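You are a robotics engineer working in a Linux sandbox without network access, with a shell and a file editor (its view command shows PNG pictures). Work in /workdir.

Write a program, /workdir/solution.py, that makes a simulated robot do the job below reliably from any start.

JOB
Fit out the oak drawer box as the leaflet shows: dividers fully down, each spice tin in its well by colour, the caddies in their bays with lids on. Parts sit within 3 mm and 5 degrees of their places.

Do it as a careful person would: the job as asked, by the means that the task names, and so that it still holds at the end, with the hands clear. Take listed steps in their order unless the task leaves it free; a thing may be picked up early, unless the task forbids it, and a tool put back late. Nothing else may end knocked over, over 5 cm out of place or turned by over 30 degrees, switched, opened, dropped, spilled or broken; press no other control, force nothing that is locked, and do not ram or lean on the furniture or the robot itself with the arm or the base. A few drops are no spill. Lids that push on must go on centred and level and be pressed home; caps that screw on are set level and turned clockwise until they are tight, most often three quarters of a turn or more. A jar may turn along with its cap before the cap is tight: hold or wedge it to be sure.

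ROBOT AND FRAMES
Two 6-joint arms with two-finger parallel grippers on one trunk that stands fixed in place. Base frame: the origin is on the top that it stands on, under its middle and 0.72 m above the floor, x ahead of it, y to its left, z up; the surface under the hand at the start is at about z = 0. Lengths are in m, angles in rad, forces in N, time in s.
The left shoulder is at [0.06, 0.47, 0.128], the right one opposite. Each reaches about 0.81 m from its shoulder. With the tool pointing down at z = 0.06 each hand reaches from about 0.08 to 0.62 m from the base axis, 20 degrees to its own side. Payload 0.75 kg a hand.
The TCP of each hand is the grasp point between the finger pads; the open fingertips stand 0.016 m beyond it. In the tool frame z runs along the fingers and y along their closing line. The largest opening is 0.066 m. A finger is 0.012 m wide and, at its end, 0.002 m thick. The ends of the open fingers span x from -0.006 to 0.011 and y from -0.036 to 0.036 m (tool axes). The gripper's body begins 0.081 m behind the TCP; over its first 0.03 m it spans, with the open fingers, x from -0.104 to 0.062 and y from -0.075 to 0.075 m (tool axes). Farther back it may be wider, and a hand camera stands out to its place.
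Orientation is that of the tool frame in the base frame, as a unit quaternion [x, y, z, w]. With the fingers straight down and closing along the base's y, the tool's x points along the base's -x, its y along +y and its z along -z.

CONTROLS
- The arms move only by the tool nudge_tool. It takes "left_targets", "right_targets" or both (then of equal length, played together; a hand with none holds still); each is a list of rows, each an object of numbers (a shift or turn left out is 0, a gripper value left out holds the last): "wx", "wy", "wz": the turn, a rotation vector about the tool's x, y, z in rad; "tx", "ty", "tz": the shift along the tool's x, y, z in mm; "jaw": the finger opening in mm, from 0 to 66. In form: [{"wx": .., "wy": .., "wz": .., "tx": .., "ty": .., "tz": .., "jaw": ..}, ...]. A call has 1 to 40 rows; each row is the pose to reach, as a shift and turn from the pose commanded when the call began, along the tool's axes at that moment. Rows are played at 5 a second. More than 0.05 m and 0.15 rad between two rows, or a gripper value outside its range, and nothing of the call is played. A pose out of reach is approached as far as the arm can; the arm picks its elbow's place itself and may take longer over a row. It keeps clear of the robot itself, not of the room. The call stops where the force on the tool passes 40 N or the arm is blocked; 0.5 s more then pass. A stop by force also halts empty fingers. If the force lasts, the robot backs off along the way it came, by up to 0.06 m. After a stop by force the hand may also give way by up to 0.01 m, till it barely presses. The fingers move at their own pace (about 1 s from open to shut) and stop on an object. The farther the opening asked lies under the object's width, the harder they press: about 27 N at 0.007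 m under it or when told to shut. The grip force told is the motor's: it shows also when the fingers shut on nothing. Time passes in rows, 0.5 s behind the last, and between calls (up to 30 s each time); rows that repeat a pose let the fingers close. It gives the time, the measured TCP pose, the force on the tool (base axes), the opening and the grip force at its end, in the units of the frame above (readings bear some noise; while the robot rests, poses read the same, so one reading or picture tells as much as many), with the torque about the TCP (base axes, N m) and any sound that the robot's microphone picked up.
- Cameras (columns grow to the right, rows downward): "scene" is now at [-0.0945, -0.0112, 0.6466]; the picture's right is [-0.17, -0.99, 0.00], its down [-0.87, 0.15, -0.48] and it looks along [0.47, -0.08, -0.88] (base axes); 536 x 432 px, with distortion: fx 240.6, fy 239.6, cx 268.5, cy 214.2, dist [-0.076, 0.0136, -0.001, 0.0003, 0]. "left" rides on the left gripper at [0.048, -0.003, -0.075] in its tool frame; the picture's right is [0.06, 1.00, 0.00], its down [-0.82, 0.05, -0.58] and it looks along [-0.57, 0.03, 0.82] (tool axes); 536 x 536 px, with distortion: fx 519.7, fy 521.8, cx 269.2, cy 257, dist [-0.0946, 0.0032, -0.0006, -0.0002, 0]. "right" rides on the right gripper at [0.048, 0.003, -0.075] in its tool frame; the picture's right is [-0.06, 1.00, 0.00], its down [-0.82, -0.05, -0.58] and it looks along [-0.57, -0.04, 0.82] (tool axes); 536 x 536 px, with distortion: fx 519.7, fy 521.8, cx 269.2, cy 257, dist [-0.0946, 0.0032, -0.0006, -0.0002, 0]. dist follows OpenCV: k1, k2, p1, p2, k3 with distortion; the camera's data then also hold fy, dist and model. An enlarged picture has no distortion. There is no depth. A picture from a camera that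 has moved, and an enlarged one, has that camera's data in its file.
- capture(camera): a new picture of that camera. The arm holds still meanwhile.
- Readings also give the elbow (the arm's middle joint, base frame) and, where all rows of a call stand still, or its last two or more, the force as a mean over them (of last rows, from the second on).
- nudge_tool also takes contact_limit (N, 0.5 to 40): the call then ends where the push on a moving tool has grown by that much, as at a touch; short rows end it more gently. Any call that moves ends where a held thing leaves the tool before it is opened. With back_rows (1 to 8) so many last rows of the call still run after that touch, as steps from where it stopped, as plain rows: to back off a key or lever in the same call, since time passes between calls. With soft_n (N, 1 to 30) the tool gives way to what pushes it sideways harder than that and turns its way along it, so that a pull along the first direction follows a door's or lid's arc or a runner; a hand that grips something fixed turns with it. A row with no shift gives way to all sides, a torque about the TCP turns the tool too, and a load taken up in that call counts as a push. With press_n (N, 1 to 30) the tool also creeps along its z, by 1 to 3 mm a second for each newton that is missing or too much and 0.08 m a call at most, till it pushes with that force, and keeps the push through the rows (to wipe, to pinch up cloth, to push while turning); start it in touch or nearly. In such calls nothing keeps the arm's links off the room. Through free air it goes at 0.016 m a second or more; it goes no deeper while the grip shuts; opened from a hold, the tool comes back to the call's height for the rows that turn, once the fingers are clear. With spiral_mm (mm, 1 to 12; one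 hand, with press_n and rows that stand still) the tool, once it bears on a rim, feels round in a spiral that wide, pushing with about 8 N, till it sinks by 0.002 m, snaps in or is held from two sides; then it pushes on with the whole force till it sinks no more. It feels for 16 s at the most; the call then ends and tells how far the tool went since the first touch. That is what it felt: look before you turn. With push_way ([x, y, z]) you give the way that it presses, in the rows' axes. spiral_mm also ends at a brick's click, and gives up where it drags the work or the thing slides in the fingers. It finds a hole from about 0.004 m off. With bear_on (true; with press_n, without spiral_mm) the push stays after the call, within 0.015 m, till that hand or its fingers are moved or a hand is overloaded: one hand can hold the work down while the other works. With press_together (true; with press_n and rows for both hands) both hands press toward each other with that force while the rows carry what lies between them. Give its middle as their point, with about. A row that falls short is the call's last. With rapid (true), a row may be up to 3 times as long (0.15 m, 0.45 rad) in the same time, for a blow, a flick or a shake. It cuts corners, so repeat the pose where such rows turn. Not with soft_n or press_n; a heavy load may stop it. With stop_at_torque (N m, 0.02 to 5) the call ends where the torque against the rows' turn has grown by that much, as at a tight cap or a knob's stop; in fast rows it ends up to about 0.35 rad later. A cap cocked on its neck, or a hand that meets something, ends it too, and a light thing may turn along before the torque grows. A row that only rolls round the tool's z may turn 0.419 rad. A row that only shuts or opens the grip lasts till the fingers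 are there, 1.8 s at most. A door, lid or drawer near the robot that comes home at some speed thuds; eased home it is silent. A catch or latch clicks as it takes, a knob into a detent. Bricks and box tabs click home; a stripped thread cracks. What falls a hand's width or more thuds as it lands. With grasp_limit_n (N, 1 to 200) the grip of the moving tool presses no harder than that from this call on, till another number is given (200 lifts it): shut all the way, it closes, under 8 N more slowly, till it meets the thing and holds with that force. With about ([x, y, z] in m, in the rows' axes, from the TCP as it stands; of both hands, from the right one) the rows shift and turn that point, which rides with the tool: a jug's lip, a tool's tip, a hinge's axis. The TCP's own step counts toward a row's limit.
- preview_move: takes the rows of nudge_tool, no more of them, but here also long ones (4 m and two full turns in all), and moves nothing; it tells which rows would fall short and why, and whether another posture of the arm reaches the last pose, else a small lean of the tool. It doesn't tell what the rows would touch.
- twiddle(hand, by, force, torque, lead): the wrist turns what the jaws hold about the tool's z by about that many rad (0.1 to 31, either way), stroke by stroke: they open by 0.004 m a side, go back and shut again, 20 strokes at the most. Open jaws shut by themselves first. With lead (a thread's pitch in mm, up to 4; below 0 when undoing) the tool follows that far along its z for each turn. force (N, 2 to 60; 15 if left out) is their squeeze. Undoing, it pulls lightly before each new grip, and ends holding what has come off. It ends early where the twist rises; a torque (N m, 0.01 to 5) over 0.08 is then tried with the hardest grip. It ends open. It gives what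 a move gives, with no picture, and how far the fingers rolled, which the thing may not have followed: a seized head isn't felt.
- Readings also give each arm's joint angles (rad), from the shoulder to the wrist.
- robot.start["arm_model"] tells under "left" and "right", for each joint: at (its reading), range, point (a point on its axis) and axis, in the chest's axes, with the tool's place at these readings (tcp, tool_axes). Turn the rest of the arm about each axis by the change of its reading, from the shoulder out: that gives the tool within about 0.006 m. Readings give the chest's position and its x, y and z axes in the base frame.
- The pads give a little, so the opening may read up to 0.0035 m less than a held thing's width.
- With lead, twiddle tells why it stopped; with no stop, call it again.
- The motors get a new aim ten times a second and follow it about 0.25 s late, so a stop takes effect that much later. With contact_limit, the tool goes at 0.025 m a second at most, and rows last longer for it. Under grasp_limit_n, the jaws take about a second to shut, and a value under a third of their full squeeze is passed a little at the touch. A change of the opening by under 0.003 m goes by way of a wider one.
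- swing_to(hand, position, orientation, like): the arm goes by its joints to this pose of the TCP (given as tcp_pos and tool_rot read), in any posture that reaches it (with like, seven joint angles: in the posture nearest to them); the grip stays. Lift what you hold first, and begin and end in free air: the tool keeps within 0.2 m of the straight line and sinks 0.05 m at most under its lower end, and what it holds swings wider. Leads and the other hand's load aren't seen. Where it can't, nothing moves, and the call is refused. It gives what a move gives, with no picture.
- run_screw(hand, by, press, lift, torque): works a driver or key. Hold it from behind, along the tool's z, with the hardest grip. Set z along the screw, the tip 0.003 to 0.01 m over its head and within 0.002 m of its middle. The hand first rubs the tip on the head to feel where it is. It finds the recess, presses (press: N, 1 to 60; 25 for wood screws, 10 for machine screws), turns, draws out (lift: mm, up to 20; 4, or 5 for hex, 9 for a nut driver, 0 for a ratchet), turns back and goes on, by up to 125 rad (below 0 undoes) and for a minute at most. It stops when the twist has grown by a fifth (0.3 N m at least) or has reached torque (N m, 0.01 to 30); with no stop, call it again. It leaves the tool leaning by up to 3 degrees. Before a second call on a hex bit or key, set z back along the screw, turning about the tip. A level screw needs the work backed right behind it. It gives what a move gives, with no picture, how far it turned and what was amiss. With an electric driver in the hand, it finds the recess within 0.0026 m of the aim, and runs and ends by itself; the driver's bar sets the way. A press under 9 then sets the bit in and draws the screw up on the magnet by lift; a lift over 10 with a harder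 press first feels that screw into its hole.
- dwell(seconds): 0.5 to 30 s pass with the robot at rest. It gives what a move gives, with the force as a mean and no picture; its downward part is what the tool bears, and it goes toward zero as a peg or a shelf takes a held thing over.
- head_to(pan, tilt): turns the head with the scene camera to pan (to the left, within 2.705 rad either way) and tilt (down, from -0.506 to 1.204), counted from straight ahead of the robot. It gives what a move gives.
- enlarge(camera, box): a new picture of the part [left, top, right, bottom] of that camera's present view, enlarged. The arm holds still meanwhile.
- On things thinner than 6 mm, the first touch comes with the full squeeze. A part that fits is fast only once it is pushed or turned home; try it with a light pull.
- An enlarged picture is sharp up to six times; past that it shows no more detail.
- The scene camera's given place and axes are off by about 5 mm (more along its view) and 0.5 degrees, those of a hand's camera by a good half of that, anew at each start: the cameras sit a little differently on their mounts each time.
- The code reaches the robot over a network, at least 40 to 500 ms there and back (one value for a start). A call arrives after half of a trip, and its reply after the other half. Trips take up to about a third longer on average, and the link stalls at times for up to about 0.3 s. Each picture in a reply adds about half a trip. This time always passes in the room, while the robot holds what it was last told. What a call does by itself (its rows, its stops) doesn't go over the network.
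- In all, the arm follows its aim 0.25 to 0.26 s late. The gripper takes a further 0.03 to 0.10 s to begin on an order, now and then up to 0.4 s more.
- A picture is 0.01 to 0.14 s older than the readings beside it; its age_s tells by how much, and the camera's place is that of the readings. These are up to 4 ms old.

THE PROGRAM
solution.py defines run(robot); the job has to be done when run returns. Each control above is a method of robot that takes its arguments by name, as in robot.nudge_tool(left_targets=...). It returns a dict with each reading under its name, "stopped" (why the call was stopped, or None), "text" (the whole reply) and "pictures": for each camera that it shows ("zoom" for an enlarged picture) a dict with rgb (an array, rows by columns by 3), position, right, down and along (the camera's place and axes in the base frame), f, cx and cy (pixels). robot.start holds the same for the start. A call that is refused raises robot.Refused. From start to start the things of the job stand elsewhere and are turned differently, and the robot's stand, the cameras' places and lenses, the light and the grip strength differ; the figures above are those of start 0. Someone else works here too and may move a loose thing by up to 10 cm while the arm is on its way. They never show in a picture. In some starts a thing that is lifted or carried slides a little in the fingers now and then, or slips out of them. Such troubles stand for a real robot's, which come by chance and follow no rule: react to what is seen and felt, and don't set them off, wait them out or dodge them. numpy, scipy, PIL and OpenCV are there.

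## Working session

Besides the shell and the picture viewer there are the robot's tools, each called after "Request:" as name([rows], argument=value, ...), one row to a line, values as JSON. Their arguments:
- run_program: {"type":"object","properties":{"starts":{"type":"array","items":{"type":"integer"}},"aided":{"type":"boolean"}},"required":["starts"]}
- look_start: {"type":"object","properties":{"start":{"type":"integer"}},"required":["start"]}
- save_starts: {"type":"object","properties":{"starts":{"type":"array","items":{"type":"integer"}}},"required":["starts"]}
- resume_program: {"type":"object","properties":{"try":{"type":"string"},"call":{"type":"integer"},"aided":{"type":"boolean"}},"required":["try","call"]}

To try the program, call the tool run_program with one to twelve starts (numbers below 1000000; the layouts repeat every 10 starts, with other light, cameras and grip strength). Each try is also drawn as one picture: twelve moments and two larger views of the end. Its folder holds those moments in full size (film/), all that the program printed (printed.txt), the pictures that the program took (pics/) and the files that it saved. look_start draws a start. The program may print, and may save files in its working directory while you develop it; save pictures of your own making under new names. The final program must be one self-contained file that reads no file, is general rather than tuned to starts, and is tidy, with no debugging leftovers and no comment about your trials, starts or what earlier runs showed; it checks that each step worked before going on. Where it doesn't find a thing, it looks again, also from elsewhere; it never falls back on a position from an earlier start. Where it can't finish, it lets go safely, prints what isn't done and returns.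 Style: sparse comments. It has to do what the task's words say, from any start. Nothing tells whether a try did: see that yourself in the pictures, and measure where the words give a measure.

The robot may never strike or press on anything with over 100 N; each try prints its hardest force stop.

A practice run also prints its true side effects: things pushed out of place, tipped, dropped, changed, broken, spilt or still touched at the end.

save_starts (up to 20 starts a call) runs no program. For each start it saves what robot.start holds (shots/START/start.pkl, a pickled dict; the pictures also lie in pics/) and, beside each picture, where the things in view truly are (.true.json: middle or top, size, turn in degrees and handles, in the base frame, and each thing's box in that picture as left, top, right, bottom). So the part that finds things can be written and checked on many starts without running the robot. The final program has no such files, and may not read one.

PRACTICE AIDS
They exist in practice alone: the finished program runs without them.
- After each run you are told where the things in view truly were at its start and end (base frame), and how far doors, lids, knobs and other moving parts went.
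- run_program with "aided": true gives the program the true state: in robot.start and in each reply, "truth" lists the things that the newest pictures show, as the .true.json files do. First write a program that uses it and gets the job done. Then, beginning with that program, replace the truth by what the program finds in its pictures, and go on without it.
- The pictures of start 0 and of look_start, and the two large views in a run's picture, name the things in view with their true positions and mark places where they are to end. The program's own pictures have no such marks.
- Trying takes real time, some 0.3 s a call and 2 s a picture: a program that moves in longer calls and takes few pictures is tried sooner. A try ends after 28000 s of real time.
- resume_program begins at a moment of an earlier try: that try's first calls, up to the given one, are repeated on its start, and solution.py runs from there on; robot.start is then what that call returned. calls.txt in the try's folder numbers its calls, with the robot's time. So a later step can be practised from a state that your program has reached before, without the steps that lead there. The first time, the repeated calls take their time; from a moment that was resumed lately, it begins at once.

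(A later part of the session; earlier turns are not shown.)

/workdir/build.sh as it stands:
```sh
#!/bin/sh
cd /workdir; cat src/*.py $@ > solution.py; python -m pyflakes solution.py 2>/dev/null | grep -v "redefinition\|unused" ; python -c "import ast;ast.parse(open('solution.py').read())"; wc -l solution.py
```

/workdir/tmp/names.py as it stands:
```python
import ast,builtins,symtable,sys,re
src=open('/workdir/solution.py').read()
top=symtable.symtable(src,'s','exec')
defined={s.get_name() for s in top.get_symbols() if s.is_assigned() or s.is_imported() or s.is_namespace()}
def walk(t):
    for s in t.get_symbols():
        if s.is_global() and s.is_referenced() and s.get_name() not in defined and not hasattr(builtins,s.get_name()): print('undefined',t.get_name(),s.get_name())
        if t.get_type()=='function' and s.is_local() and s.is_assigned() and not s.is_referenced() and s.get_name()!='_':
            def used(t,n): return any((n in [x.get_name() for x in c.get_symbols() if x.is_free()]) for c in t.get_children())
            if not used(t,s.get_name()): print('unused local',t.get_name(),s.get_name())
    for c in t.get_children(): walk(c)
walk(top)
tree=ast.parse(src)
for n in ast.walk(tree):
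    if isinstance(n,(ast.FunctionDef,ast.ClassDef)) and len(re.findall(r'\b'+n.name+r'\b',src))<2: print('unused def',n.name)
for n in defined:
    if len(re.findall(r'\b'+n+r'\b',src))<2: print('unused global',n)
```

```bash
cd /workdir && cat src/f_world.py
```

```text
# ---------------------------------------------------------------- what is where

SNUG = -0.15 * MM
MAT = 2 * MM
ROLLS = {"tin": (0, 90), "caddy": (0, 45, 90, 270), "lid": (0,), "rack": (0,)}


def level(move, swivel, rise=0.0, tilt=0.0):
    return np.diag([move, move, rise, tilt, tilt, swivel]) ** 2


def pivoted(deviations, offset, axes):
    """Covariance of a pose that shifts along the axes and turns about a pivot, from which it lies at the offset."""
    x, y, z = offset
    A = np.kron(np.eye(2), axes)
    A[:3, 3:] = [[0, z, -y], [-z, 0, x], [y, -x, 0]] @ axes
    return A @ np.diag(np.square(deviations)) @ A.T


def tumbled(thing, scale=1.0):
    """Covariance of the pose of a thing that need not stand level."""
    T = thing.local
    deviations = np.array([3 * MM, 4 * MM, 3 * MM, 0.04, 0.15, 0.05]) * scale
    return pivoted(deviations, T[:3, 3] - corners(thing.shape, T).mean(0), T[:3, :3])


def standing(_):
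    return level(3 * MM, 0.07, 0.5 * MM)


def resting(shape, R):
    """The pose of a shape that is turned by R and lies on the worktop, centred on the origin."""
    P = corners(shape, R)
    return shift(*-P.mean(0)[:2], -P[:, 2].min()) @ R


def grounded(shape, T):
    """T kept above the worktop, or the pose next to it in which the shape lies flat there."""
    axis = T[:3, np.abs(T[2, :3]).argmax()]
    lean = np.cross(axis * np.sign(axis[2]), (0, 0, 1))
    angle, P = math.asin(np.linalg.norm(lean)), corners(shape, T)
    flat = shift(*P.mean(0)[:2]) @ resting(shape, pose(R=rot(lean / np.sinc(angle / math.pi)) @ T[:3, :3]))
    if (P - corners(shape, flat))[:, 2].mean() < (5 if angle < 0.12 else 1) * MM and angle < 0.45:
        return flat
    return shift(z=max(0.0, -edge_points(shape, T)[:, 2].min() - MM)) @ T


def about_middle(shape, R):
    middle = pose(corners(shape, np.eye(4)).mean(0))
    return middle @ R @ inv(middle)


def flips(kind):
    """The turns that hardly change a part's outline."""
    half = [turn(axis, math.pi) for axis in (1, 0, 2)]
    if kind == "lid":
        return [np.eye(4), shift(z=16.4 * MM) @ half[0]]
    turns = {"caddy": [ry(a * DEG) for a in (90, 180, 270)], "tin": half[:1], "rack": []}.get(kind, half)
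    return [about_middle(SHAPES[kind], R) for R in [np.eye(4)] + turns]


def core(shape):
    """Points well inside a solid."""
    lo, hi = corners(shape, np.eye(4))[[0, -1]]
    P = np.random.default_rng(0).uniform(lo, hi, (8000, 3))
    return P[shape.distance(P) < -2 * MM][:400]


class Thing:
    """Its pose is kept relative to what carries it: nothing, the box or a hand."""

    def __init__(self, name, kind, colour):
        self.name, self.kind, self.colour, self.shape = name, kind, colour, SHAPES[kind]
        self.parent = self.local = self.grasp = None
        self.origin = self.host = self.seat = None
        self.spread = level(0.7 * MM, 0.01, 0.3 * MM)
        self.done, self.stops, self.troubles, self.failures = False, 0, 0, 0
        self.missed = []
        self.last_seen = None  # while it is lost: its last pose and a scene picture from before
        self.ways = []  # after a fall: each of its flips with the evidence for it

    def at(self, poses=()):
        T = poses[self.name] if self.name in poses else self.local
        return T if self.parent is None else self.parent.at(poses) @ T

    def place(self):
        """Where it belongs: at its seat in the box, the rack or a caddy."""
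        return self.host.at() @ self.seat

    def ideal(self):
        """Its place if the rack or caddy that it belongs in sat dead centre too."""
        return self.host.ideal() @ self.seat if self.host else self.at()

    def put(self, T, parent=None):
        self.parent, self.local = parent, T if parent is None else inv(parent.at()) @ T


class World:
    def __init__(self, robot):
        self.robot = robot
        self.arms = [Arm(robot, side) for side in SHOULDER]
        self.box, self.stand = Thing("box", "box", "oak"), Thing("stand", "stand", "oak")
        self.dividers = [Thing(name, name.split()[0], "brown" if "dark" in name else "oak") for name in STAND_SLOTS]
        self.rack = Thing("rack", "rack", "brown")
        self.tins = [Thing(colour + " tin", "tin", colour) for colour in TIN_COLOURS]
        self.caddies = [Thing(f"caddy {i}", "caddy", "oak") for i in (1, 2, 3)]
        self.lids = [Thing(f"lid {i}", "lid", "brown") for i in (1, 2, 3)]
        self.parts = self.dividers + [self.rack] + self.tins + self.caddies + self.lids
        self.fixtures = [(POLE, np.eye(4))] + [(ARM_BASE, shift(*p[:2])) for p in SHOULDER.values()]
        self.head = self.head_fix = self.tint = self.before = None
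        self.refuted = []

    def things(self):
        known = [t for t in [self.box, self.stand] + self.parts if t.local is not None]
        return [t for t in known if t.parent is not self.box or self.box in known]

    def held(self, arm):
        return next((t for t in self.parts if t.parent is arm), None)

    def tallest(self):
        tops = [edge_points(t.shape, t.at())[:, 2].max() for t in self.things() if t.parent not in self.arms]
        return max(tops, default=0)

    def other(self, arm):
        return self.arms[1 - self.arms.index(arm)]

    def snapshot(self):
        picture = Picture(self.robot.capture(camera="scene")["pictures"]["scene"])
        picture.cam = self.head_fix @ picture.cam
        return picture

    def zoom(self, points):
        """An enlarged scene picture that shows the points."""
        picture = enlarged(self.robot, "scene", self.head, apply(inv(self.head.cam), points))
        picture.cam = self.head_fix @ picture.cam
        self.tint = picture.tint = picture.tint if self.tint is None else self.tint
        return picture

    def layout(self, picture):
        """Lays out everything that the picture may show."""
        carrier, rest = picture.carrier, {arm.name: arm.at() for arm in self.arms}
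        back = inv(rest[carrier.name] @ carrier.camera if carrier else picture.cam)
        near = []
        for thing in self.things():
            uv = picture.project(apply(back, corners(thing.shape, thing.at(rest), 0.02)))
            if (uv.max(0) > 0).all() and (uv.min(0) < (picture.width, picture.height)).all():
                near.append(thing)

        def lay_out(poses):
            poses = {**rest, **poses}
            back = inv(poses[carrier.name] @ carrier.camera if carrier else poses.get("head", picture.cam))
            out = [(t.name if t.name in poses or t is self.box or t.done else None, t.shape, back @ t.at(poses), SNUG)
                   for t in near]
            for arm in self.arms:
                for i, (shape, T) in enumerate(arm.solids(poses)[:2 if arm is carrier else 6]):
                    out.append((None, shape, back @ T, MM if i < 2 else 3 * MM))
            return out + [(None, shape, back @ T, 0.0) for shape, T in self.fixtures[1:]]

        return picture, lay_out

    def fit(self, views, spreads, effort=1):
        """Fits the poses of the things and arms that have a spread; changes nothing yet."""
        unknowns = {x.name: Unknown(x.at() if x in self.arms else x.local, s) for x, s in spreads.items()}
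        fit = Fit(unknowns, [self.layout(view) for view in views])
        if not (unknowns and fit.solve(effort)):
            return None
        for i, view in enumerate(views if len(views) > 1 else ()):
            arm, (count, share) = view.carrier, fit.support("box", i)
            if arm in spreads and not self.held(arm) and count > 100 and share < 0.75:
                alone = self.fit([view], {arm: spreads[arm] + level(3 * MM, 0.012, 3 * MM, 0.012)}, 6)
                if alone and alone.support("box")[1] > share + 0.12:
                    unknowns[arm.name].T = alone.poses[arm.name]
                    fit.solve(effort)
        return fit

    def accept(self, fit):
        for thing in self.things():
            thing.local = fit.poses.get(thing.name, thing.local)
        for arm in self.arms:
            if arm.name in fit.poses:
                arm.learn(fit.poses[arm.name], fit.cov[arm.name])

    def neighbours(self, thing, T):
        loose = [t for t in self.parts if t.parent is None and t.local is not None and t is not thing]
        return sorted(loose, key=lambda t: apart(t.at(), T)[0])[:3]

    def surroundings(self, thing, T, views):
        """Spreads of what else has to be fitted to place a thing near T from these views."""
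        return {**{v.carrier: v.carrier.spread() for v in views if v.carrier},
                **{t: t.spread for t in self.neighbours(thing, T)}}

    def best_pose(self, thing, views, seeds, spread, effort=1):
        """Moves the thing to the best fit that begins at any of the seeds; tells its quality."""
        best = 0.0, seeds[len(seeds) // 2]
        for thing.local in seeds:
            fit = self.fit(views, {thing: spread(thing)}, effort)
            if fit:
                count = fit.support(thing.name)[0]
                quality = (fit.quality(thing.name) * count + 20) / (count + 100)
                best = max(best, (quality, fit.poses[thing.name]), key=lambda x: x[0])
        thing.local = best[1]
        return best[0]

    def overview(self):
        self.tint = None
        return [Overhead(self.zoom([(x, y, z) for x in (-0.03, 0.66) for y in ys for z in (0, 0.07)]))
                for ys in ((-0.3, 0.3), (0.14, 0.68), (-0.78, -0.18))]

    def guesses(self, maps, group, colour, step, count, change=None):
        """Likely poses where the picture has changed, or else beside the known things."""
        taken = [corners(t.shape, t.at(), 0.008) for t in self.things()]
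        yaws = np.arange(0, 180, step) * DEG
        found, best = [], []
        for m in maps:
            chance = 0.6 + change.at(m.plane(0.02)) if change else m.outside(taken)
            found += m.candidates(group, colour, yaws, count, chance)
        for _, T in sorted(found, key=lambda x: -x[0]):
            if all(apart(T, B)[0] > 0.012 or apart(T, B)[1] > 0.3 for B, _ in best):
                best.append((T, best_map(maps, T).picture))
        return best[:count]

    def rate(self, thing, T, picture, spread=standing):
        """Fits a thing near the guess T and tells how well edges and colour bear that out."""
        thing.put(T)
        fit = self.fit([picture], {thing: spread(thing)})
        thing.local = None
        if fit is None:
            return 0.0, T
        T = fit.poses[thing.name]
        tone = colour_match(picture, thing.shape, T, thing.colour)
        in_view = min(1.0, fit.support(thing.name)[0] / (0.025 * picture.focal[0]))
        return fit.quality(thing.name) * in_view * min(1.0, tone / 0.35) * self.trust(thing, T), T

    def trust(self, thing, T):
        """Less than 1 where a closer look has failed, far from where the thing was lost, or if a lid shows no knob."""
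        far = (thing.last_seen is not None and math.dist(T[:2, 3], thing.last_seen[0][:2, 3]) > 0.22
               and thing.kind != "tin")
        doubts = sum(kind == thing.kind and apart(T, B)[0] < 5 * MM for kind, B in self.refuted)
        return 0.7 ** far * 0.7 ** (thing.kind == "lid" and T[2, 2] < -0.5) * 0.9 ** doubts

    def find_box(self, maps):
        box, rated, before = self.box, [], self.box.local
        box.local = None
        for T, picture in self.guesses(maps[:1], [(box.shape, shift(z=MAT))], "oak", 2.5, 3):
            turns = [T @ rz(k * math.pi / 2) @ shift(z=MAT) for k in range(4)]
            front = [(x * MM, 139 * MM, 74 * MM) for x in range(-140, 141, 10)]
            greens = [sample(picture.log, picture.project(apply(inv(picture.cam) @ B, front))) for B in turns]
            T = turns[int(np.argmax([(g[:, 1] - g[:, 0]).mean() for g in greens]))]
            box.put(T)
            fit = self.fit([picture], {box: level(10 * MM, 0.04, 6 * MM, 0.01)}, 3)
            if fit:
                rated.append((fit.support(box.name)[1], fit.poses[box.name]))
        T = max(rated, key=lambda x: x[0], default=(0, box.local))[1]
        box.put(shift(*T[:2, 3], MAT) @ rz(yaw_of(T)))
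        picture = self.zoom(corners(box.shape, box.local, 0.01))
        fit = Fit({"head": Unknown(picture.cam, level(0, 0, 8 * MM, 0.01)),
                   "box": Unknown(box.local, level(6 * MM, 0.01))}, [self.layout(picture)])
        if not fit.solve(4) or fit.support("box")[1] < 0.5:
            box.local = before
            raise Trouble("the drawer box was not found")
        self.accept(fit)
        self.correct_head(fit.poses["head"] @ inv(picture.cam), maps)

    def correct_head(self, change, maps):
        self.head_fix = change @ self.head_fix
        for picture in [self.head] + [m.picture for m in maps]:
            picture.cam = change @ picture.cam
        maps[:] = [Overhead(m.picture) for m in maps]

    def find_stand(self, maps):
        slots = {t: shift(STAND_SLOTS[t.name] * MM, 0, 6 * MM) for t in self.dividers}
        slots[self.stand] = np.eye(4)
        rated = []
        for guess, picture in self.guesses(maps[:1], [(t.shape, slots[t]) for t in self.dividers], "oak", 3, 6):
            back = inv(picture.cam)
            fit = Fit({"all": Unknown(guess, level(6 * MM, 0.03))},
                      [(picture, lambda p: [("all", t.shape, back @ p["all"] @ T, SNUG) for t, T in slots.items()])])
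            if fit.solve(1):
                for T in (fit.poses["all"], fit.poses["all"] @ rz(math.pi)):
                    tones = [colour_match(picture, t.shape, T @ slots[t], t.colour) for t in self.dividers]
                    rated.append((fit.support()[1] + 0.5 * min(tones), T))
        score, T = max(rated, key=lambda x: x[0], default=(0, None))
        if score < 0.55:
            raise Trouble("the dividers were not found")
        for thing, slot in slots.items():
            thing.put(T @ slot)

    def find_loose(self, maps, things):
        """Finds like things that stand upright on the worktop."""
        first = things[0]
        step = {"tin": 180, "rack": 4}.get(first.kind, 7.5)
        guesses = self.guesses(maps, [(first.shape, np.eye(4))], first.colour, step, 4 * len(things) + (step < 180) * 6)
        rated = sorted((self.rate(first, T, picture) for T, picture in guesses), key=lambda x: -x[0])
        missing = list(things)
        for score, T in rated:
            if missing and all(t.local is None or apart(T, t.local)[0] > 0.05 for t in things):
                if not maps[0].picture.carrier:
                    score, T = self.rate(first, T, self.zoom(corners(first.shape, T, 0.025)))
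                if score > 0.42:
                    missing.pop().put(T)

    def find_missing(self, maps):
        for things in [[t] for t in self.tins] + [[self.rack], self.caddies, self.lids]:
            missing = [t for t in things if t.local is None]
            if missing:
                self.find_loose(maps, missing)
        for arm in self.arms:
            outermost = max(t.at()[1, 3] * arm.outward for t in self.things())
            arm.side_limit = max(arm.side_limit, outermost + 0.08)

    def survey(self):
        self.robot.head_to(pan=-0.08, tilt=1.02)
        self.head_fix = np.eye(4)
        self.head = self.before = self.snapshot()
        maps = self.overview()
        self.find_box(maps)
        self.find_stand(maps)
        self.find_missing(maps)

    def glance(self, thing, picture):
        """Whether a picture shows the thing where it is thought to be."""
        fit = self.fit([picture], {thing: level(1.5 * MM, 0.02)}, 0)
        if fit is None or fit.support(thing.name)[0] < 10:
            return True
        return fit.quality(thing.name) > 0.35 and colour_match(picture, thing.shape, thing.at(), thing.colour) > 0.25

    def views(self, area):
        """Pictures of an area from the scene camera and from each hand that faces it."""
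        facing = [arm for arm in self.arms
                  if arm.wide.inside(arm.wide.project(apply(inv(arm.at() @ arm.camera), area.mean(0))))]
        return [self.zoom(area)] + [arm.picture(area) for arm in facing]

    def overlap(self, thing, T):
        """The share of a thing at T that would be inside others."""
        P = apply(T, core(thing.shape))
        solids = [(t.shape, t.at()) for t in self.things() if t is not thing] + self.fixtures
        return np.any([shape.distance(apply(inv(S), P)) < 0 for shape, S in solids], 0).mean()

    def landed(self, thing, T):
        """The lowest pose with room for the thing on the scene camera's line of sight to T."""
        sight = self.head.cam[:3, 3] - corners(thing.shape, T).mean(0)
        poses = (pose(sight / sight[2] * z * MM) @ T for z in range(0, 76, 3))
        return next((B for B in poses if self.overlap(thing, B) < 0.015), T)

    def explain_away(self, picture):
        """Lets the edges of the known things count for little."""
        solids = [item[1:] for item in self.layout(picture)[1]({})]
        for shape, T, _ in solids:
            for u, v in visible_edges(picture, shape, T, solids, 2)[1] if shape in SHAPES.values() else ():
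                cv2.circle(picture.weight, (round(u), round(v)), 2, 0.35, -1)
        return picture

    def evidence(self, thing, picture, poses):
        """How strongly the picture's edges speak for a fitted pose."""
        items = self.layout(picture)[1](poses)
        for T in (T for name, _, T, _ in items if name == thing.name):
            _, uv, tangent, _ = visible_edges(picture, CLOSE_UP[thing.kind], T, [item[1:] for item in items], 2)
            if len(uv):
                _, miss, plain = edge_table(picture, uv, tangent, 4)
                return (plain[:, 5] / (1 + (miss[:, 5] / 1.8) ** 2) - 0.3).sum()
        return 0.0

    def tell_way_up(self, thing, views):
        """Weighs a fallen thing's flips against each other and takes the likeliest."""
        T, outlines, fitted = thing.local, [], []
        for F, _ in thing.ways:
            thing.local = T @ F
            fit = self.fit(views, {thing: tumbled(thing, 0.4), **self.surroundings(thing, thing.at(), views)}, 2)
            outlines.append((fit.poses, fit.poses[thing.name] @ inv(F)) if fit else ({}, T))
        for way in thing.ways:
            votes = [sum(self.evidence(thing, view, {**poses, thing.name: B @ way[0]}) for view in views)
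                     for poses, B in outlines]
            way[1] = 0.8 * way[1] + max(votes)
            fitted.append(outlines[int(np.argmax(votes))][1] @ way[0])
        best = int(np.argmax([votes for _, votes in thing.ways]))
        thing.local = fitted[best]
        thing.put(grounded(thing.shape, thing.at()), thing.parent)
        thing.ways = [[inv(thing.ways[best][0]) @ F, votes] for F, votes in thing.ways[best:] + thing.ways[:best]]

    def fallen_guesses(self, thing, last, maps, change):
        shape = thing.shape
        maps = [Overhead(self.explain_away(m.picture)) for m in maps]
        rolls = ROLLS.get(thing.kind, range(0, 180, 30))
        seeds = [shift(z=min(0.0, z * MM - last[2, 3])) @ last for z in (21, 6, 32, 50, 62)]
        for R in [ry(a * DEG) for a in rolls] + [rx(90 * DEG), rx(-90 * DEG)] * (thing.kind == "caddy"):
            rest, step = resting(shape, R), 3 if thing in self.dividers + [self.rack] else 9
            guesses = self.guesses(maps, [(shape, rest)], thing.colour, step, 4, change)
            seeds += [self.landed(thing, T @ rest) for T, _ in guesses]
        rated = [self.rate(thing, T, best_map(maps, T).picture, tumbled) for T in seeds]
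        rated = [(score + 0.2 * change.at(apply(T, core(shape))).mean(), T)
                 for score, T in rated if self.overlap(thing, T) < 0.1]
        best = [T for _, T in sorted(rated, key=lambda x: -x[0])]
        return best[:1] + seeds[:1] + [thing.origin] * (thing.origin is not None) + best[1:8]

    def inspect(self, thing, seeds, change):
        """Looks closely at guesses that lie near each other; gives the best score and its pose."""
        thing.local = None
        views = self.views(corners(thing.shape, seeds[0], 0.05))
        fit = self.fit(views, self.surroundings(thing, seeds[0], views), 2)
        if fit and fit.support()[1] > 0.55:
            self.accept(fit)
        views = [self.explain_away(view) for view in views]

        def scored(seed):
            score = self.best_pose(thing, views, [seed @ F for F in flips(thing.kind)], tumbled, 3)
            T = thing.local
            score *= min(1.0, colour_match(views[0], thing.shape, T, thing.colour) / 0.2) * self.trust(thing, T)
            back = any(B is not None and math.dist(*[corners(thing.shape, C).mean(0) for C in (B, T)]) < near
                       for B, near in ((thing.origin, 0.008), (thing.last_seen[0], 0.02)))
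            askew = np.abs(T[2, :3]).max() < 0.99
            score += 0.15 * max(back, change.at(apply(T, core(thing.shape))).mean()) - 0.03 * askew
            return score * (self.overlap(thing, T) < 0.1), T

        best = max(map(scored, seeds), key=lambda x: x[0])
        if best[0] < 0.6:
            seeds = any_way_up([Overhead(view) for view in views], thing.shape, best[1] if best[0] > 0.35 else seeds[0])
            best = max([best, *map(scored, seeds)], key=lambda x: x[0])
        return best

    def find_fallen(self, thing, maps):
        """Finds a thing that may lie any way up, also on others."""
        last, before = thing.last_seen
        change = Change(before, self.snapshot())
        groups = {}
        for T in self.fallen_guesses(thing, last, maps, change):
            middle = tuple(corners(thing.shape, T).mean(0))
            groups.setdefault(next((m for m in groups if math.dist(m, middle) < 0.045), middle), []).append(T)
        best = 0.42, None
        for seeds in list(groups.values())[:5]:
            if best[0] < 0.66:
                best = max(best, self.inspect(thing, seeds, change), key=lambda x: x[0])
        thing.local = best[1]

    def refresh(self, lost=None):
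        """Looks over the worktop and finds again whatever has moved, above all the lost thing."""
        if lost:
            self.forget(lost)
        maps = self.overview()
        fit = self.fit([self.zoom(corners(self.box.shape, self.box.local, 0.01))], {self.box: level(3 * MM, 0.02)}, 2)
        if fit and fit.quality("box") > 0.45:
            self.accept(fit)
        else:
            self.find_box(maps)
        for thing in self.things():
            loose = thing in self.parts and thing.parent is None and thing not in self.dividers
            if loose and not self.glance(thing, best_map(maps, thing.at()).picture):
                self.forget(thing)
        self.find_missing(maps)
        for thing in (t for t in self.parts if t.last_seen):
            if thing.local is None:
                self.find_fallen(thing, maps)
            if thing.local is not None:
                if thing is lost or thing.local[2, 2] < 0.95:
                    self.after_fall(thing, thing.last_seen[0])
                thing.last_seen = None

    def forget(self, thing):
        thing.last_seen = thing.at(), self.before
        thing.parent = thing.local = None

    def after_fall(self, thing, last):
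        """Settles which way up a thing has come to lie; the less it would have had to turn, the likelier."""
        if thing.kind == "tin":
            thing.local = thing.local @ rz(math.atan2(thing.local[2, 1], thing.local[2, 0]))
        axes = [1, 2] if thing in self.dividers else [2]
        thing.ways = [[F, 2.5 * np.sum(((thing.local @ F) * last)[:3, axes])] for F in flips(thing.kind)]
        self.tell_way_up(thing, self.views(corners(thing.shape, thing.local, 0.02)))
        if np.abs(apply(inv(self.box.at()), thing.local[:3, 3])[:2]).max() < 0.14:
            thing.put(thing.local, self.box)
```

```bash
cd /workdir && ./build.sh && python tmp/names.py; awk 'length>120' solution.py | wc -l; diff tmp/solution_v10.py solution.py; cp solution.py tmp/solution_v11.py; rm -rf tmp/src_v11; cp -r src tmp/src_v11; cat tmp/t81.out | tail -n +15
```

```text
2564 solution.py
unused local hides y
unused local linearise layout
unused local solve cov
unused local dark_shape z
unused local board x
unused local twin_shape notch
unused local layer vivid
unused local agreement kernel
unused local agreement along
unused local overview ys
unused local find_box front
unused local overlap P
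unused local after_fall axes
unused local finger_points y0
unused local finger_points y1
unused local grasps leans
unused local rescue_grasps slants
unused local rescue_grasps quarter
unused local __init__ usable
unused local drags cost
unused local meeting roll
unused local meeting fore
unused local free_spots box
unused local free_spots old
unused local free_spots sides
unused local by_letting_go lowest
unused local plan T
unused local plan spent
unused local arc at
unused local travel bulk
unused local travel height
unused local travel allowed
unused local calibrate fingers
unused local measure pads
unused local centre H
unused local open_goals taken
unused def run
unused global run
0
2296,2299c2296,2299
<     def pass_stage(self, arm, thing, stage, attempt):
<         poses = self.hover(arm, thing, stage, PECKS[attempt])
<         if attempt and self.measure(arm, thing, thing.place()):  # the grip springs back once the load is off
<             poses = self.hover(arm, thing, stage, PECKS[attempt])
---
>     def pass_stage(self, arm, thing, stage, peck, again):
>         poses = self.hover(arm, thing, stage, peck)
>         if again and self.measure(arm, thing, thing.place()):  # the grip springs back once the load is off
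>             poses = self.hover(arm, thing, stage, peck)
2306a2307,2317
>     def enter(self, arm, thing, stage):
>         """Tries a gate until the part is past it. A divider is steered against the side on which it missed."""
>         steer, feet = np.zeros(2), corners(thing.shape, np.eye(4))[:4]
>         for attempt, peck in enumerate(PECKS):
>             if self.pass_stage(arm, thing, stage, steer + peck, attempt > 0) or self.wedged(thing):
>                 return True
>             if thing in self.world.dividers:
>                 miss = max((apply(inv(thing.place()) @ thing.at(), feet) - feet)[:, 0], key=abs) / MM
>                 steer = np.clip(steer - np.clip(0.6 * miss, -1.6, 1.6) * thing.seat[:2, 0], -2.4, 2.4)
>         return False
> 
2332c2343
<             if not any(self.pass_stage(arm, thing, stage, i) or self.wedged(thing) for i in range(len(PECKS))):
---
>             if not self.enter(arm, thing, stage):
```

Request:
run_program(starts=[530,531,532,533,534,535,536,537,538,539])

```text
start 530: the program ran to its end; ended at 1365 s after 596 calls; force stops 0; side effects: none; picture: runs/040_start530/film.png
truly, at the start (base frame, m): oak drawer box middle [0.354, -0.122, 0.039], turned -89.0 degrees; dark grooved divider middle [0.355, 0.095, 0.026], turned -90.0 degrees; twin slot divider middle [0.355, 0.135, 0.026], turned 0.0 degrees; cross divider middle [0.355, 0.215, 0.026], turned -90.0 degrees; cross divider middle [0.355, 0.175, 0.026], turned -90.0 degrees; dark spice rack middle [0.357, -0.325, 0.011], turned -93.0 degrees; red paprika tin middle [0.45, -0.404, 0.03], turned 2.0 degrees; yellow turmeric tin middle [0.333, -0.6, 0.03], turned -66.0 degrees; green oregano tin middle [0.296, -0.406, 0.03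], turned -74.0 degrees; white salt tin middle [0.341, -0.494, 0.03], turned -102.0 degrees; black pepper tin middle [0.17, -0.37, 0.03], turned 48.0 degrees; oak caddy middle [0.242, 0.369, 0.027], turned -13.0 degrees; caddy lid middle [0.444, -0.494, 0.013], turned -30.0 degrees; oak caddy middle [0.566, 0.234, 0.027], turned 29.0 degrees; caddy lid middle [0.464, -0.672, 0.013], turned -179.0 degrees; oak caddy middle [0.537, 0.418, 0.027], turned 115.0 degrees
truly, at the end (base frame, m): oak drawer box middle [0.354, -0.122, 0.039], turned -89.0 degrees; dark grooved divider middle [0.329, -0.189, 0.03], turned -89.0 degrees; twin slot divider middle [0.352, -0.088, 0.03], turned -89.0 degrees; cross divider middle [0.329, -0.122, 0.03], turned -89.0 degrees; cross divider middle [0.328, -0.056, 0.03], turned -89.0 degrees; dark spice rack middle [0.33, -0.223, 0.021], turned -89.0 degrees; red paprika tin middle [0.239, -0.224, 0.04], turned 18.0 degrees; yellow turmeric tin middle [0.284, -0.224, 0.04], turned -80.0 degrees; green oregano tin middle [0.331, -0.223, 0.04], turned -133.0 degrees; white salt tin middle [0.376, -0.221, 0.04], turned -146.0 degrees; black pepper tin middle [0.423, -0.221, 0.04], turned 34.0 degrees; oak caddy middle [0.401, -0.087, 0.037], turned 91.0 degrees; caddy lid middle [0.401, -0.022, 0.071], turned 91.0 degrees; oak caddy middle [0.401, -0.022, 0.037], turned 91.0 degrees; caddy lid middle [0.402, -0.155, 0.071], turned 91.0 degrees; oak caddy middle [0.402, -0.154, 0.037], turned 91.0 degrees
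The drawer box is fitted out.

start 531: the program ran to its end; ended at 1329 s after 639 calls; force stops 0; side effects: none; picture: runs/040_start531/film.png
truly, at the start (base frame, m): oak drawer box middle [0.271, -0.119, 0.039], turned -96.0 degrees; dark grooved divider middle [0.355, 0.095, 0.026], turned -90.0 degrees; twin slot divider middle [0.355, 0.135, 0.026], turned 0.0 degrees; cross divider middle [0.355, 0.215, 0.026], turned -90.0 degrees; cross divider middle [0.355, 0.175, 0.026], turned -90.0 degrees; dark spice rack middle [0.306, -0.348, 0.011], turned -89.0 degrees; red paprika tin middle [0.486, -0.405, 0.03], turned -108.0 degrees; yellow turmeric tin middle [0.238, -0.501, 0.03], turned 2.0 degrees; green oregano tin middle [0.412, -0.439, 0.03], turned -97.0 degrees; white salt tin middle [0.335, -0.496, 0.03], turned -2.0 degrees; black pepper tin middle [0.274, -0.438, 0.03], turned -89.0 degrees; oak caddy middle [0.375, 0.451, 0.027], turned -73.0 degrees; caddy lid middle [0.441, -0.51, 0.013], turned -92.0 degrees; oak caddy middle [0.445, 0.344, 0.027], turned 125.0 degrees; caddy lid middle [0.381, -0.612, 0.013], turned -108.0 degrees; oak caddy middle [0.258, 0.414, 0.027], turned 14.0 degrees
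truly, at the end (base frame, m): oak drawer box middle [0.364, -0.103, 0.039], turned -93.0 degrees; dark grooved divider middle [0.336, -0.169, 0.03], turned -93.0 degrees; twin slot divider middle [0.363, -0.07, 0.03], turned -93.0 degrees; cross divider middle [0.338, -0.102, 0.03], turned -92.0 degrees; cross divider middle [0.342, -0.036, 0.03], turned -92.0 degrees; dark spice rack middle [0.333, -0.203, 0.021], turned -93.0 degrees; red paprika tin middle [0.242, -0.198, 0.04], turned -81.0 degrees; yellow turmeric tin middle [0.288, -0.202, 0.04], turned 148.0 degrees; green oregano tin middle [0.334, -0.203, 0.04], turned 35.0 degrees; white salt tin middle [0.38, -0.204, 0.04], turned -35.0 degrees; black pepper tin middle [0.426, -0.206, 0.04], turned -61.0 degrees; oak caddy middle [0.417, -0.005, 0.037], turned -93.0 degrees; caddy lid middle [0.412, -0.071, 0.071], turned -93.0 degrees; oak caddy middle [0.412, -0.071, 0.037], turned -93.0 degrees; caddy lid middle [0.416, -0.005, 0.071], turned 87.0 degrees; oak caddy middle [0.409, -0.137, 0.037], turned 87.0 degrees
dark divider: lost sight of it or of the box
The drawer box is fitted out.

start 532: the program ran to its end; ended at 1079 s after 533 calls; force stops 0; side effects: none; picture: runs/040_start532/film.png
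truly, at the start (base frame, m): oak drawer box middle [0.306, -0.014, 0.039], turned -87.0 degrees; dark grooved divider middle [0.355, 0.195, 0.026], turned -90.0 degrees; twin slot divider middle [0.355, 0.235, 0.026], turned 0.0 degrees; cross divider middle [0.355, 0.315, 0.026], turned -90.0 degrees; cross divider middle [0.355, 0.275, 0.026], turned -90.0 degrees; dark spice rack middle [0.323, -0.23, 0.011], turned -86.0 degrees; red paprika tin middle [0.457, -0.334, 0.03], turned -89.0 degrees; yellow turmeric tin middle [0.201, -0.401, 0.03], turned -61.0 degrees; green oregano tin middle [0.323, -0.32, 0.03], turned 0.0 degrees; white salt tin middle [0.313, -0.425, 0.03], turned -40.0 degrees; black pepper tin middle [0.141, -0.246, 0.03], turned 84.0 degrees; oak caddy middle [0.361, 0.409, 0.027], turned -59.0 degrees; caddy lid middle [0.424, -0.44, 0.013], turned -94.0 degrees; oak caddy middle [0.573, 0.257, 0.027], turned 166.0 degrees; caddy lid middle [0.35, -0.563, 0.013], turned -54.0 degrees; oak caddy middle [0.467, 0.434, 0.027], turned -167.0 degrees
truly, at the end (base frame, m): oak drawer box middle [0.306, -0.014, 0.039], turned -87.0 degrees; dark grooved divider middle [0.284, -0.082, 0.03], turned -87.0 degrees; twin slot divider middle [0.302, 0.02, 0.03], turned -87.0 degrees; cross divider middle [0.28, -0.015, 0.03], turned -87.0 degrees; cross divider middle [0.277, 0.051, 0.03], turned -87.0 degrees; dark spice rack middle [0.287, -0.114, 0.021], turned -87.0 degrees; red paprika tin middle [0.195, -0.12, 0.04], turned -69.0 degrees; yellow turmeric tin middle [0.241, -0.117, 0.04], turned -58.0 degrees; green oregano tin middle [0.287, -0.114, 0.04], turned 109.0 degrees; white salt tin middle [0.333, -0.112, 0.04], turned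 84.0 degrees; black pepper tin middle [0.379, -0.109, 0.04], turned 148.0 degrees; oak caddy middle [0.355, -0.045, 0.037], turned 93.0 degrees; caddy lid middle [0.352, 0.023, 0.071], turned -86.0 degrees; oak caddy middle [0.348, 0.089, 0.037], turned 93.0 degrees; caddy lid middle [0.348, 0.088, 0.071], turned 93.0 degrees; oak caddy middle [0.352, 0.023, 0.037], turned -86.0 degrees
The drawer box is fitted out.

start 533: the program ran to its end; ended at 1628 s after 722 calls; force stops 0; side effects: none; picture: runs/040_start533/film.png
truly, at the start (base frame, m): oak drawer box middle [0.342, -0.033, 0.039], turned -92.0 degrees; dark grooved divider middle [0.355, 0.195, 0.026], turned -90.0 degrees; twin slot divider middle [0.355, 0.235, 0.026], turned 0.0 degrees; cross divider middle [0.355, 0.315, 0.026], turned -90.0 degrees; cross divider middle [0.355, 0.275, 0.026], turned -90.0 degrees; dark spice rack middle [0.342, -0.234, 0.011], turned -90.0 degrees; red paprika tin middle [0.477, -0.386, 0.03], turned -110.0 degrees; yellow turmeric tin middle [0.228, -0.407, 0.03], turned 117.0 degrees; green oregano tin middle [0.407, -0.343, 0.03], turned 69.0 degrees; white salt tin middle [0.385, -0.441, 0.03], turned 127.0 degrees; black pepper tin middle [0.309, -0.345, 0.03], turned -121.0 degrees; oak caddy middle [0.349, 0.39, 0.027], turned 136.0 degrees; caddy lid middle [0.466, -0.478, 0.013], turned 168.0 degrees; oak caddy middle [0.235, 0.512, 0.027], turned 178.0 degrees; caddy lid middle [0.484, -0.584, 0.013], turned 87.0 degrees; oak caddy middle [0.393, 0.529, 0.027], turned -166.0 degrees
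truly, at the end (base frame, m): oak drawer box middle [0.342, -0.033, 0.039], turned -92.0 degrees; dark grooved divider middle [0.315, -0.098, 0.03], turned -92.0 degrees; twin slot divider middle [0.342, 0.001, 0.03], turned -92.0 degrees; cross divider middle [0.317, -0.032, 0.03], turned -92.0 degrees; cross divider middle [0.32, 0.034, 0.03], turned -92.0 degrees; dark spice rack middle [0.315, -0.131, 0.021], turned -92.0 degrees; red paprika tin middle [0.223, -0.127, 0.04], turned -96.0 degrees; yellow turmeric tin middle [0.268, -0.128, 0.04], turned -124.0 degrees; green oregano tin middle [0.315, -0.132, 0.04], turned -172.0 degrees; white salt tin middle [0.36, -0.132, 0.04], turned -100.0 degrees; black pepper tin middle [0.406, -0.134, 0.04], turned 167.0 degrees; oak caddy middle [0.389, -0.067, 0.037], turned -91.0 degrees; caddy lid middle [0.39, -0.067, 0.071], turned -91.0 degrees; oak caddy middle [0.391, -0.001, 0.037], turned 88.0 degrees; caddy lid middle [0.393, 0.067, 0.071], turned -92.0 degrees; oak caddy middle [0.394, 0.066, 0.037], turned 88.0 degrees
rack: no way to grip it
rack: no way to get at it
black tin: stopped in row 8 (right hand): the held thing left the tool
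The drawer box is fitted out.

start 534: the program ran to its end; ended at 1391 s after 635 calls; force stops 0; side effects: none; picture: runs/040_start534/film.png
truly, at the start (base frame, m): oak drawer box middle [0.314, -0.133, 0.039], turned -1.0 degrees; dark grooved divider middle [0.355, 0.095, 0.026], turned -90.0 degrees; twin slot divider middle [0.355, 0.135, 0.026], turned 0.0 degrees; cross divider middle [0.355, 0.215, 0.026], turned -90.0 degrees; cross divider middle [0.355, 0.175, 0.026], turned -90.0 degrees; dark spice rack middle [0.355, -0.335, 0.011], turned -90.0 degrees; red paprika tin middle [0.394, -0.416, 0.03], turned -173.0 degrees; yellow turmeric tin middle [0.117, -0.355, 0.03], turned -90.0 degrees; green oregano tin middle [0.228, -0.444, 0.03], turned 81.0 degrees; white salt tin middle [0.302, -0.556, 0.03], turned 68.0 degrees; black pepper tin middle [0.187, -0.376, 0.03], turned -43.0 degrees; oak caddy middle [0.56, 0.291, 0.027], turned -136.0 degrees; caddy lid middle [0.448, -0.486, 0.013], turned -86.0 degrees; oak caddy middle [0.406, 0.321, 0.027], turned 55.0 degrees; caddy lid middle [0.438, -0.621, 0.013], turned -91.0 degrees; oak caddy middle [0.203, 0.381, 0.027], turned 146.0 degrees
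truly, at the end (base frame, m): oak drawer box middle [0.314, -0.133, 0.039], turned -1.0 degrees; dark grooved divider middle [0.38, -0.16, 0.03], turned -1.0 degrees; twin slot divider middle [0.28, -0.135, 0.03], turned -1.0 degrees; cross divider middle [0.313, -0.159, 0.03], turned -1.0 degrees; cross divider middle [0.247, -0.157, 0.03], turned -1.0 degrees; dark spice rack middle [0.414, -0.161, 0.021], turned 179.0 degrees; red paprika tin middle [0.412, -0.252, 0.04], turned 111.0 degrees; yellow turmeric tin middle [0.413, -0.207, 0.04], turned 75.0 degrees; green oregano tin middle [0.415, -0.161, 0.04], turned -25.0 degrees; white salt tin middle [0.415, -0.115, 0.04], turned 82.0 degrees; black pepper tin middle [0.416, -0.068, 0.04], turned 106.0 degrees; oak caddy middle [0.281, -0.085, 0.037], turned 178.0 degrees; caddy lid middle [0.35, -0.086, 0.071], turned -2.0 degrees; oak caddy middle [0.216, -0.083, 0.037], turned -1.0 degrees; caddy lid middle [0.282, -0.084, 0.071], turned 178.0 degrees; oak caddy middle [0.35, -0.086, 0.037], turned 178.0 degrees
dark divider: stopped in row 9 (left hand): the held thing left the tool
yellow tin: it is not where it was
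The drawer box is fitted out.

start 535: the program ran to its end; ended at 1219 s after 662 calls; force stops 0; side effects: none; picture: runs/040_start535/film.png
truly, at the start (base frame, m): oak drawer box middle [0.302, -0.105, 0.039], turned -170.0 degrees; dark grooved divider middle [0.355, 0.095, 0.026], turned -90.0 degrees; twin slot divider middle [0.355, 0.135, 0.026], turned 0.0 degrees; cross divider middle [0.355, 0.215, 0.026], turned -90.0 degrees; cross divider middle [0.355, 0.175, 0.026], turned -90.0 degrees; dark spice rack middle [0.35, -0.344, 0.011], turned -93.0 degrees; red paprika tin middle [0.468, -0.417, 0.03], turned -93.0 degrees; yellow turmeric tin middle [0.266, -0.548, 0.03], turned 158.0 degrees; green oregano tin middle [0.374, -0.424, 0.03], turned -86.0 degrees; white salt tin middle [0.301, -0.459, 0.03], turned 88.0 degrees; black pepper tin middle [0.102, -0.349, 0.03], turned 144.0 degrees; oak caddy middle [0.53, 0.43, 0.027], turned 40.0 degrees; caddy lid middle [0.424, -0.513, 0.013], turned -82.0 degrees; oak caddy middle [0.491, 0.308, 0.027], turned -68.0 degrees; caddy lid middle [0.458, -0.629, 0.013], turned 165.0 degrees; oak caddy middle [0.219, 0.342, 0.027], turned 70.0 degrees
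truly, at the end (base frame, m): oak drawer box middle [0.302, -0.105, 0.039], turned -170.0 degrees; dark grooved divider middle [0.232, -0.092, 0.03], turned -170.0 degrees; twin slot divider middle [0.335, -0.097, 0.03], turned -170.0 degrees; cross divider middle [0.364, -0.068, 0.03], turned -170.0 degrees; cross divider middle [0.298, -0.08, 0.03], turned -170.0 degrees; dark spice rack middle [0.2, -0.097, 0.021], turned -170.0 degrees; red paprika tin middle [0.184, -0.007, 0.04], turned -8.0 degrees; yellow turmeric tin middle [0.193, -0.052, 0.04], turned -132.0 degrees; green oregano tin middle [0.2, -0.096, 0.04], turned -46.0 degrees; white salt tin middle [0.207, -0.143, 0.04], turned 158.0 degrees; black pepper tin middle [0.216, -0.188, 0.04], turned 124.0 degrees; oak caddy middle [0.278, -0.157, 0.037], turned -170.0 degrees; caddy lid middle [0.41, -0.134, 0.071], turned 10.0 degrees; oak caddy middle [0.41, -0.134, 0.037], turned 10.0 degrees; caddy lid middle [0.343, -0.145, 0.071], turned -170.0 degrees; oak caddy middle [0.343, -0.145, 0.037], turned -170.0 degrees
white tin: something near it has moved
The drawer box is fitted out.

start 536: the program ran to its end; ended at 1194 s after 600 calls; force stops 0; side effects: none; picture: runs/040_start536/film.png
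truly, at the start (base frame, m): oak drawer box middle [0.265, -0.12, 0.039], turned -90.0 degrees; dark grooved divider middle [0.255, 0.095, 0.026], turned -90.0 degrees; twin slot divider middle [0.255, 0.135, 0.026], turned 0.0 degrees; cross divider middle [0.255, 0.215, 0.026], turned -90.0 degrees; cross divider middle [0.255, 0.175, 0.026], turned -90.0 degrees; dark spice rack middle [0.18, -0.324, 0.011], turned -94.0 degrees; red paprika tin middle [0.368, -0.344, 0.03], turned -88.0 degrees; yellow turmeric tin middle [0.191, -0.516, 0.03], turned 123.0 degrees; green oregano tin middle [0.21, -0.42, 0.03], turned 9.0 degrees; white salt tin middle [0.273, -0.557, 0.03], turned 149.0 degrees; black pepper tin middle [0.018, -0.315, 0.03], turned 109.0 degrees; oak caddy middle [0.059, 0.246, 0.027], turned -118.0 degrees; caddy lid middle [0.305, -0.436, 0.013], turned -59.0 degrees; oak caddy middle [0.44, 0.315, 0.027], turned -66.0 degrees; caddy lid middle [0.37, -0.608, 0.013], turned -158.0 degrees; oak caddy middle [0.27, 0.29, 0.027], turned 119.0 degrees
truly, at the end (base frame, m): oak drawer box middle [0.265, -0.12, 0.039], turned -90.0 degrees; dark grooved divider middle [0.24, -0.186, 0.03], turned -90.0 degrees; twin slot divider middle [0.264, -0.086, 0.03], turned -90.0 degrees; cross divider middle [0.24, -0.12, 0.03], turned -90.0 degrees; cross divider middle [0.24, -0.054, 0.03], turned -90.0 degrees; dark spice rack middle [0.241, -0.22, 0.021], turned -90.0 degrees; red paprika tin middle [0.149, -0.219, 0.04], turned -87.0 degrees; yellow turmeric tin middle [0.195, -0.219, 0.04], turned -87.0 degrees; green oregano tin middle [0.24, -0.22, 0.04], turned 114.0 degrees; white salt tin middle [0.286, -0.22, 0.04], turned 120.0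 degrees; black pepper tin middle [0.332, -0.22, 0.04], turned 35.0 degrees; oak caddy middle [0.314, -0.152, 0.037], turned -90.0 degrees; caddy lid middle [0.314, -0.021, 0.071], turned -90.0 degrees; oak caddy middle [0.314, -0.021, 0.037], turned -90.0 degrees; caddy lid middle [0.314, -0.086, 0.071], turned -90.0 degrees; oak caddy middle [0.313, -0.087, 0.037], turned -90.0 degrees
The drawer box is fitted out.

start 537: the program ran to its end; ended at 1045 s after 591 calls; force stops 0; side effects: none; picture: runs/040_start537/film.png
truly, at the start (base frame, m): oak drawer box middle [0.337, -0.098, 0.039], turned -92.0 degrees; dark grooved divider middle [0.355, 0.095, 0.026], turned -90.0 degrees; twin slot divider middle [0.355, 0.135, 0.026], turned 0.0 degrees; cross divider middle [0.355, 0.215, 0.026], turned -90.0 degrees; cross divider middle [0.355, 0.175, 0.026], turned -90.0 degrees; dark spice rack middle [0.3, -0.311, 0.012], turned -88.0 degrees; red paprika tin middle [0.46, -0.351, 0.03], turned -119.0 degrees; yellow turmeric tin middle [0.218, -0.517, 0.03], turned -23.0 degrees; green oregano tin middle [0.386, -0.387, 0.03], turned -72.0 degrees; white salt tin middle [0.358, -0.478, 0.03], turned -145.0 degrees; black pepper tin middle [0.29, -0.492, 0.03], turned 109.0 degrees; oak caddy middle [0.288, 0.284, 0.027], turned -103.0 degrees; caddy lid middle [0.468, -0.48, 0.013], turned -73.0 degrees; oak caddy middle [0.541, 0.354, 0.027], turned 19.0 degrees; caddy lid middle [0.316, -0.63, 0.013], turned -168.0 degrees; oak caddy middle [0.308, 0.445, 0.027], turned 31.0 degrees
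truly, at the end (base frame, m): oak drawer box middle [0.337, -0.098, 0.039], turned -92.0 degrees; dark grooved divider middle [0.309, -0.164, 0.03], turned -92.0 degrees; twin slot divider middle [0.337, -0.065, 0.03], turned -93.0 degrees; cross divider middle [0.312, -0.097, 0.03], turned -92.0 degrees; cross divider middle [0.315, -0.031, 0.03], turned -92.0 degrees; dark spice rack middle [0.307, -0.196, 0.021], turned -92.0 degrees; red paprika tin middle [0.217, -0.193, 0.04], turned -106.0 degrees; yellow turmeric tin middle [0.262, -0.195, 0.04], turned 124.0 degrees; green oregano tin middle [0.308, -0.197, 0.04], turned 45.0 degrees; white salt tin middle [0.354, -0.198, 0.04], turned -12.0 degrees; black pepper tin middle [0.4, -0.2, 0.04], turned 136.0 degrees; oak caddy middle [0.384, -0.132, 0.037], turned 87.0 degrees; caddy lid middle [0.39, 0.0, 0.071], turned -93.0 degrees; oak caddy middle [0.387, -0.066, 0.037], turned -92.0 degrees; caddy lid middle [0.384, -0.133, 0.071], turned -92.0 degrees; oak caddy middle [0.39, 0.0, 0.037], turned -93.0 degrees
The drawer box is fitted out.

start 538: the program ran to its end; ended at 1342 s after 632 calls; force stops 0; side effects: none; picture: runs/040_start538/film.png
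truly, at the start (base frame, m): oak drawer box middle [0.35, -0.123, 0.039], turned 174.0 degrees; dark grooved divider middle [0.355, 0.095, 0.026], turned -90.0 degrees; twin slot divider middle [0.355, 0.135, 0.026], turned 0.0 degrees; cross divider middle [0.355, 0.215, 0.026], turned -90.0 degrees; cross divider middle [0.355, 0.175, 0.026], turned -90.0 degrees; dark spice rack middle [0.347, -0.35, 0.011], turned -88.0 degrees; red paprika tin middle [0.443, -0.422, 0.03], turned -104.0 degrees; yellow turmeric tin middle [0.162, -0.36, 0.03], turned -43.0 degrees; green oregano tin middle [0.368, -0.456, 0.03], turned -85.0 degrees; white salt tin middle [0.327, -0.565, 0.03], turned 139.0 degrees; black pepper tin middle [0.249, -0.481, 0.03], turned 9.0 degrees; oak caddy middle [0.085, 0.297, 0.027], turned 6.0 degrees; caddy lid middle [0.424, -0.549, 0.013], turned 158.0 degrees; oak caddy middle [0.597, 0.25, 0.027], turned 44.0 degrees; caddy lid middle [0.452, -0.672, 0.013], turned 155.0 degrees; oak caddy middle [0.455, 0.315, 0.027], turned 5.0 degrees
truly, at the end (base frame, m): oak drawer box middle [0.349, -0.122, 0.039], turned 174.0 degrees; dark grooved divider middle [0.285, -0.09, 0.03], turned 174.0 degrees; twin slot divider middle [0.383, -0.124, 0.03], turned 174.0 degrees; cross divider middle [0.418, -0.104, 0.03], turned 174.0 degrees; cross divider middle [0.351, -0.097, 0.03], turned 174.0 degrees; dark spice rack middle [0.253, -0.088, 0.021], turned 174.0 degrees; red paprika tin middle [0.261, 0.003, 0.04], turned 12.0 degrees; yellow turmeric tin middle [0.257, -0.041, 0.04], turned -48.0 degrees; green oregano tin middle [0.254, -0.087, 0.04], turned -40.0 degrees; white salt tin middle [0.247, -0.133, 0.04], turned -152.0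 degrees; black pepper tin middle [0.243, -0.179, 0.04], turned 49.0 degrees; oak caddy middle [0.311, -0.167, 0.037], turned 174.0 degrees; caddy lid middle [0.444, -0.179, 0.071], turned 174.0 degrees; oak caddy middle [0.378, -0.173, 0.037], turned -6.0 degrees; caddy lid middle [0.378, -0.172, 0.071], turned 174.0 degrees; oak caddy middle [0.444, -0.179, 0.037], turned 174.0 degrees
cross divider 2: stopped in row 10 (left hand): the held thing left the tool
caddy 3: stopped in row 24 (left hand): the held thing left the tool
The drawer box is fitted out.

start 539: the program ran to its end; ended at 1383 s after 693 calls; force stops 0; side effects: none; picture: runs/040_start539/film.png
truly, at the start (base frame, m): oak drawer box middle [0.282, -0.008, 0.039], turned -77.0 degrees; dark grooved divider middle [0.355, 0.195, 0.026], turned -90.0 degrees; twin slot divider middle [0.355, 0.235, 0.026], turned 0.0 degrees; cross divider middle [0.355, 0.315, 0.026], turned -90.0 degrees; cross divider middle [0.355, 0.275, 0.026], turned -90.0 degrees; dark spice rack middle [0.231, -0.243, 0.011], turned -87.0 degrees; red paprika tin middle [0.427, -0.317, 0.03], turned 14.0 degrees; yellow turmeric tin middle [0.221, -0.328, 0.03], turned 180.0 degrees; green oregano tin middle [0.359, -0.364, 0.03], turned -95.0 degrees; white salt tin middle [0.259, -0.402, 0.03], turned -87.0 degrees; black pepper tin middle [0.281, -0.329, 0.03], turned -92.0 degrees; oak caddy middle [0.479, 0.551, 0.027], turned 1.0 degrees; caddy lid middle [0.466, -0.419, 0.013], turned -89.0 degrees; oak caddy middle [0.559, -0.024, 0.027], turned -46.0 degrees; caddy lid middle [0.343, -0.547, 0.013], turned -137.0 degrees; oak caddy middle [0.251, 0.524, 0.027], turned 177.0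 degrees
truly, at the end (base frame, m): oak drawer box middle [0.282, -0.008, 0.039], turned -77.0 degrees; dark grooved divider middle [0.273, -0.078, 0.03], turned -77.0 degrees; twin slot divider middle [0.272, 0.024, 0.03], turned -76.0 degrees; cross divider middle [0.242, 0.051, 0.03], turned -77.0 degrees; cross divider middle [0.257, -0.013, 0.03], turned -77.0 degrees; dark spice rack middle [0.281, -0.109, 0.021], turned -77.0 degrees; red paprika tin middle [0.192, -0.131, 0.04], turned 28.0 degrees; yellow turmeric tin middle [0.237, -0.12, 0.04], turned -137.0 degrees; green oregano tin middle [0.281, -0.109, 0.04], turned -142.0 degrees; white salt tin middle [0.326, -0.099, 0.04], turned -133.0 degrees; black pepper tin middle [0.371, -0.088, 0.04], turned 116.0 degrees; oak caddy middle [0.304, 0.1, 0.037], turned -77.0 degrees; caddy lid middle [0.336, -0.028, 0.071], turned -76.0 degrees; oak caddy middle [0.337, -0.028, 0.037], turned -76.0 degrees; caddy lid middle [0.319, 0.037, 0.071], turned -77.0 degrees; oak caddy middle [0.32, 0.037, 0.037], turned 103.0 degrees
rack: no way to grip it
The drawer box is fitted out.
```

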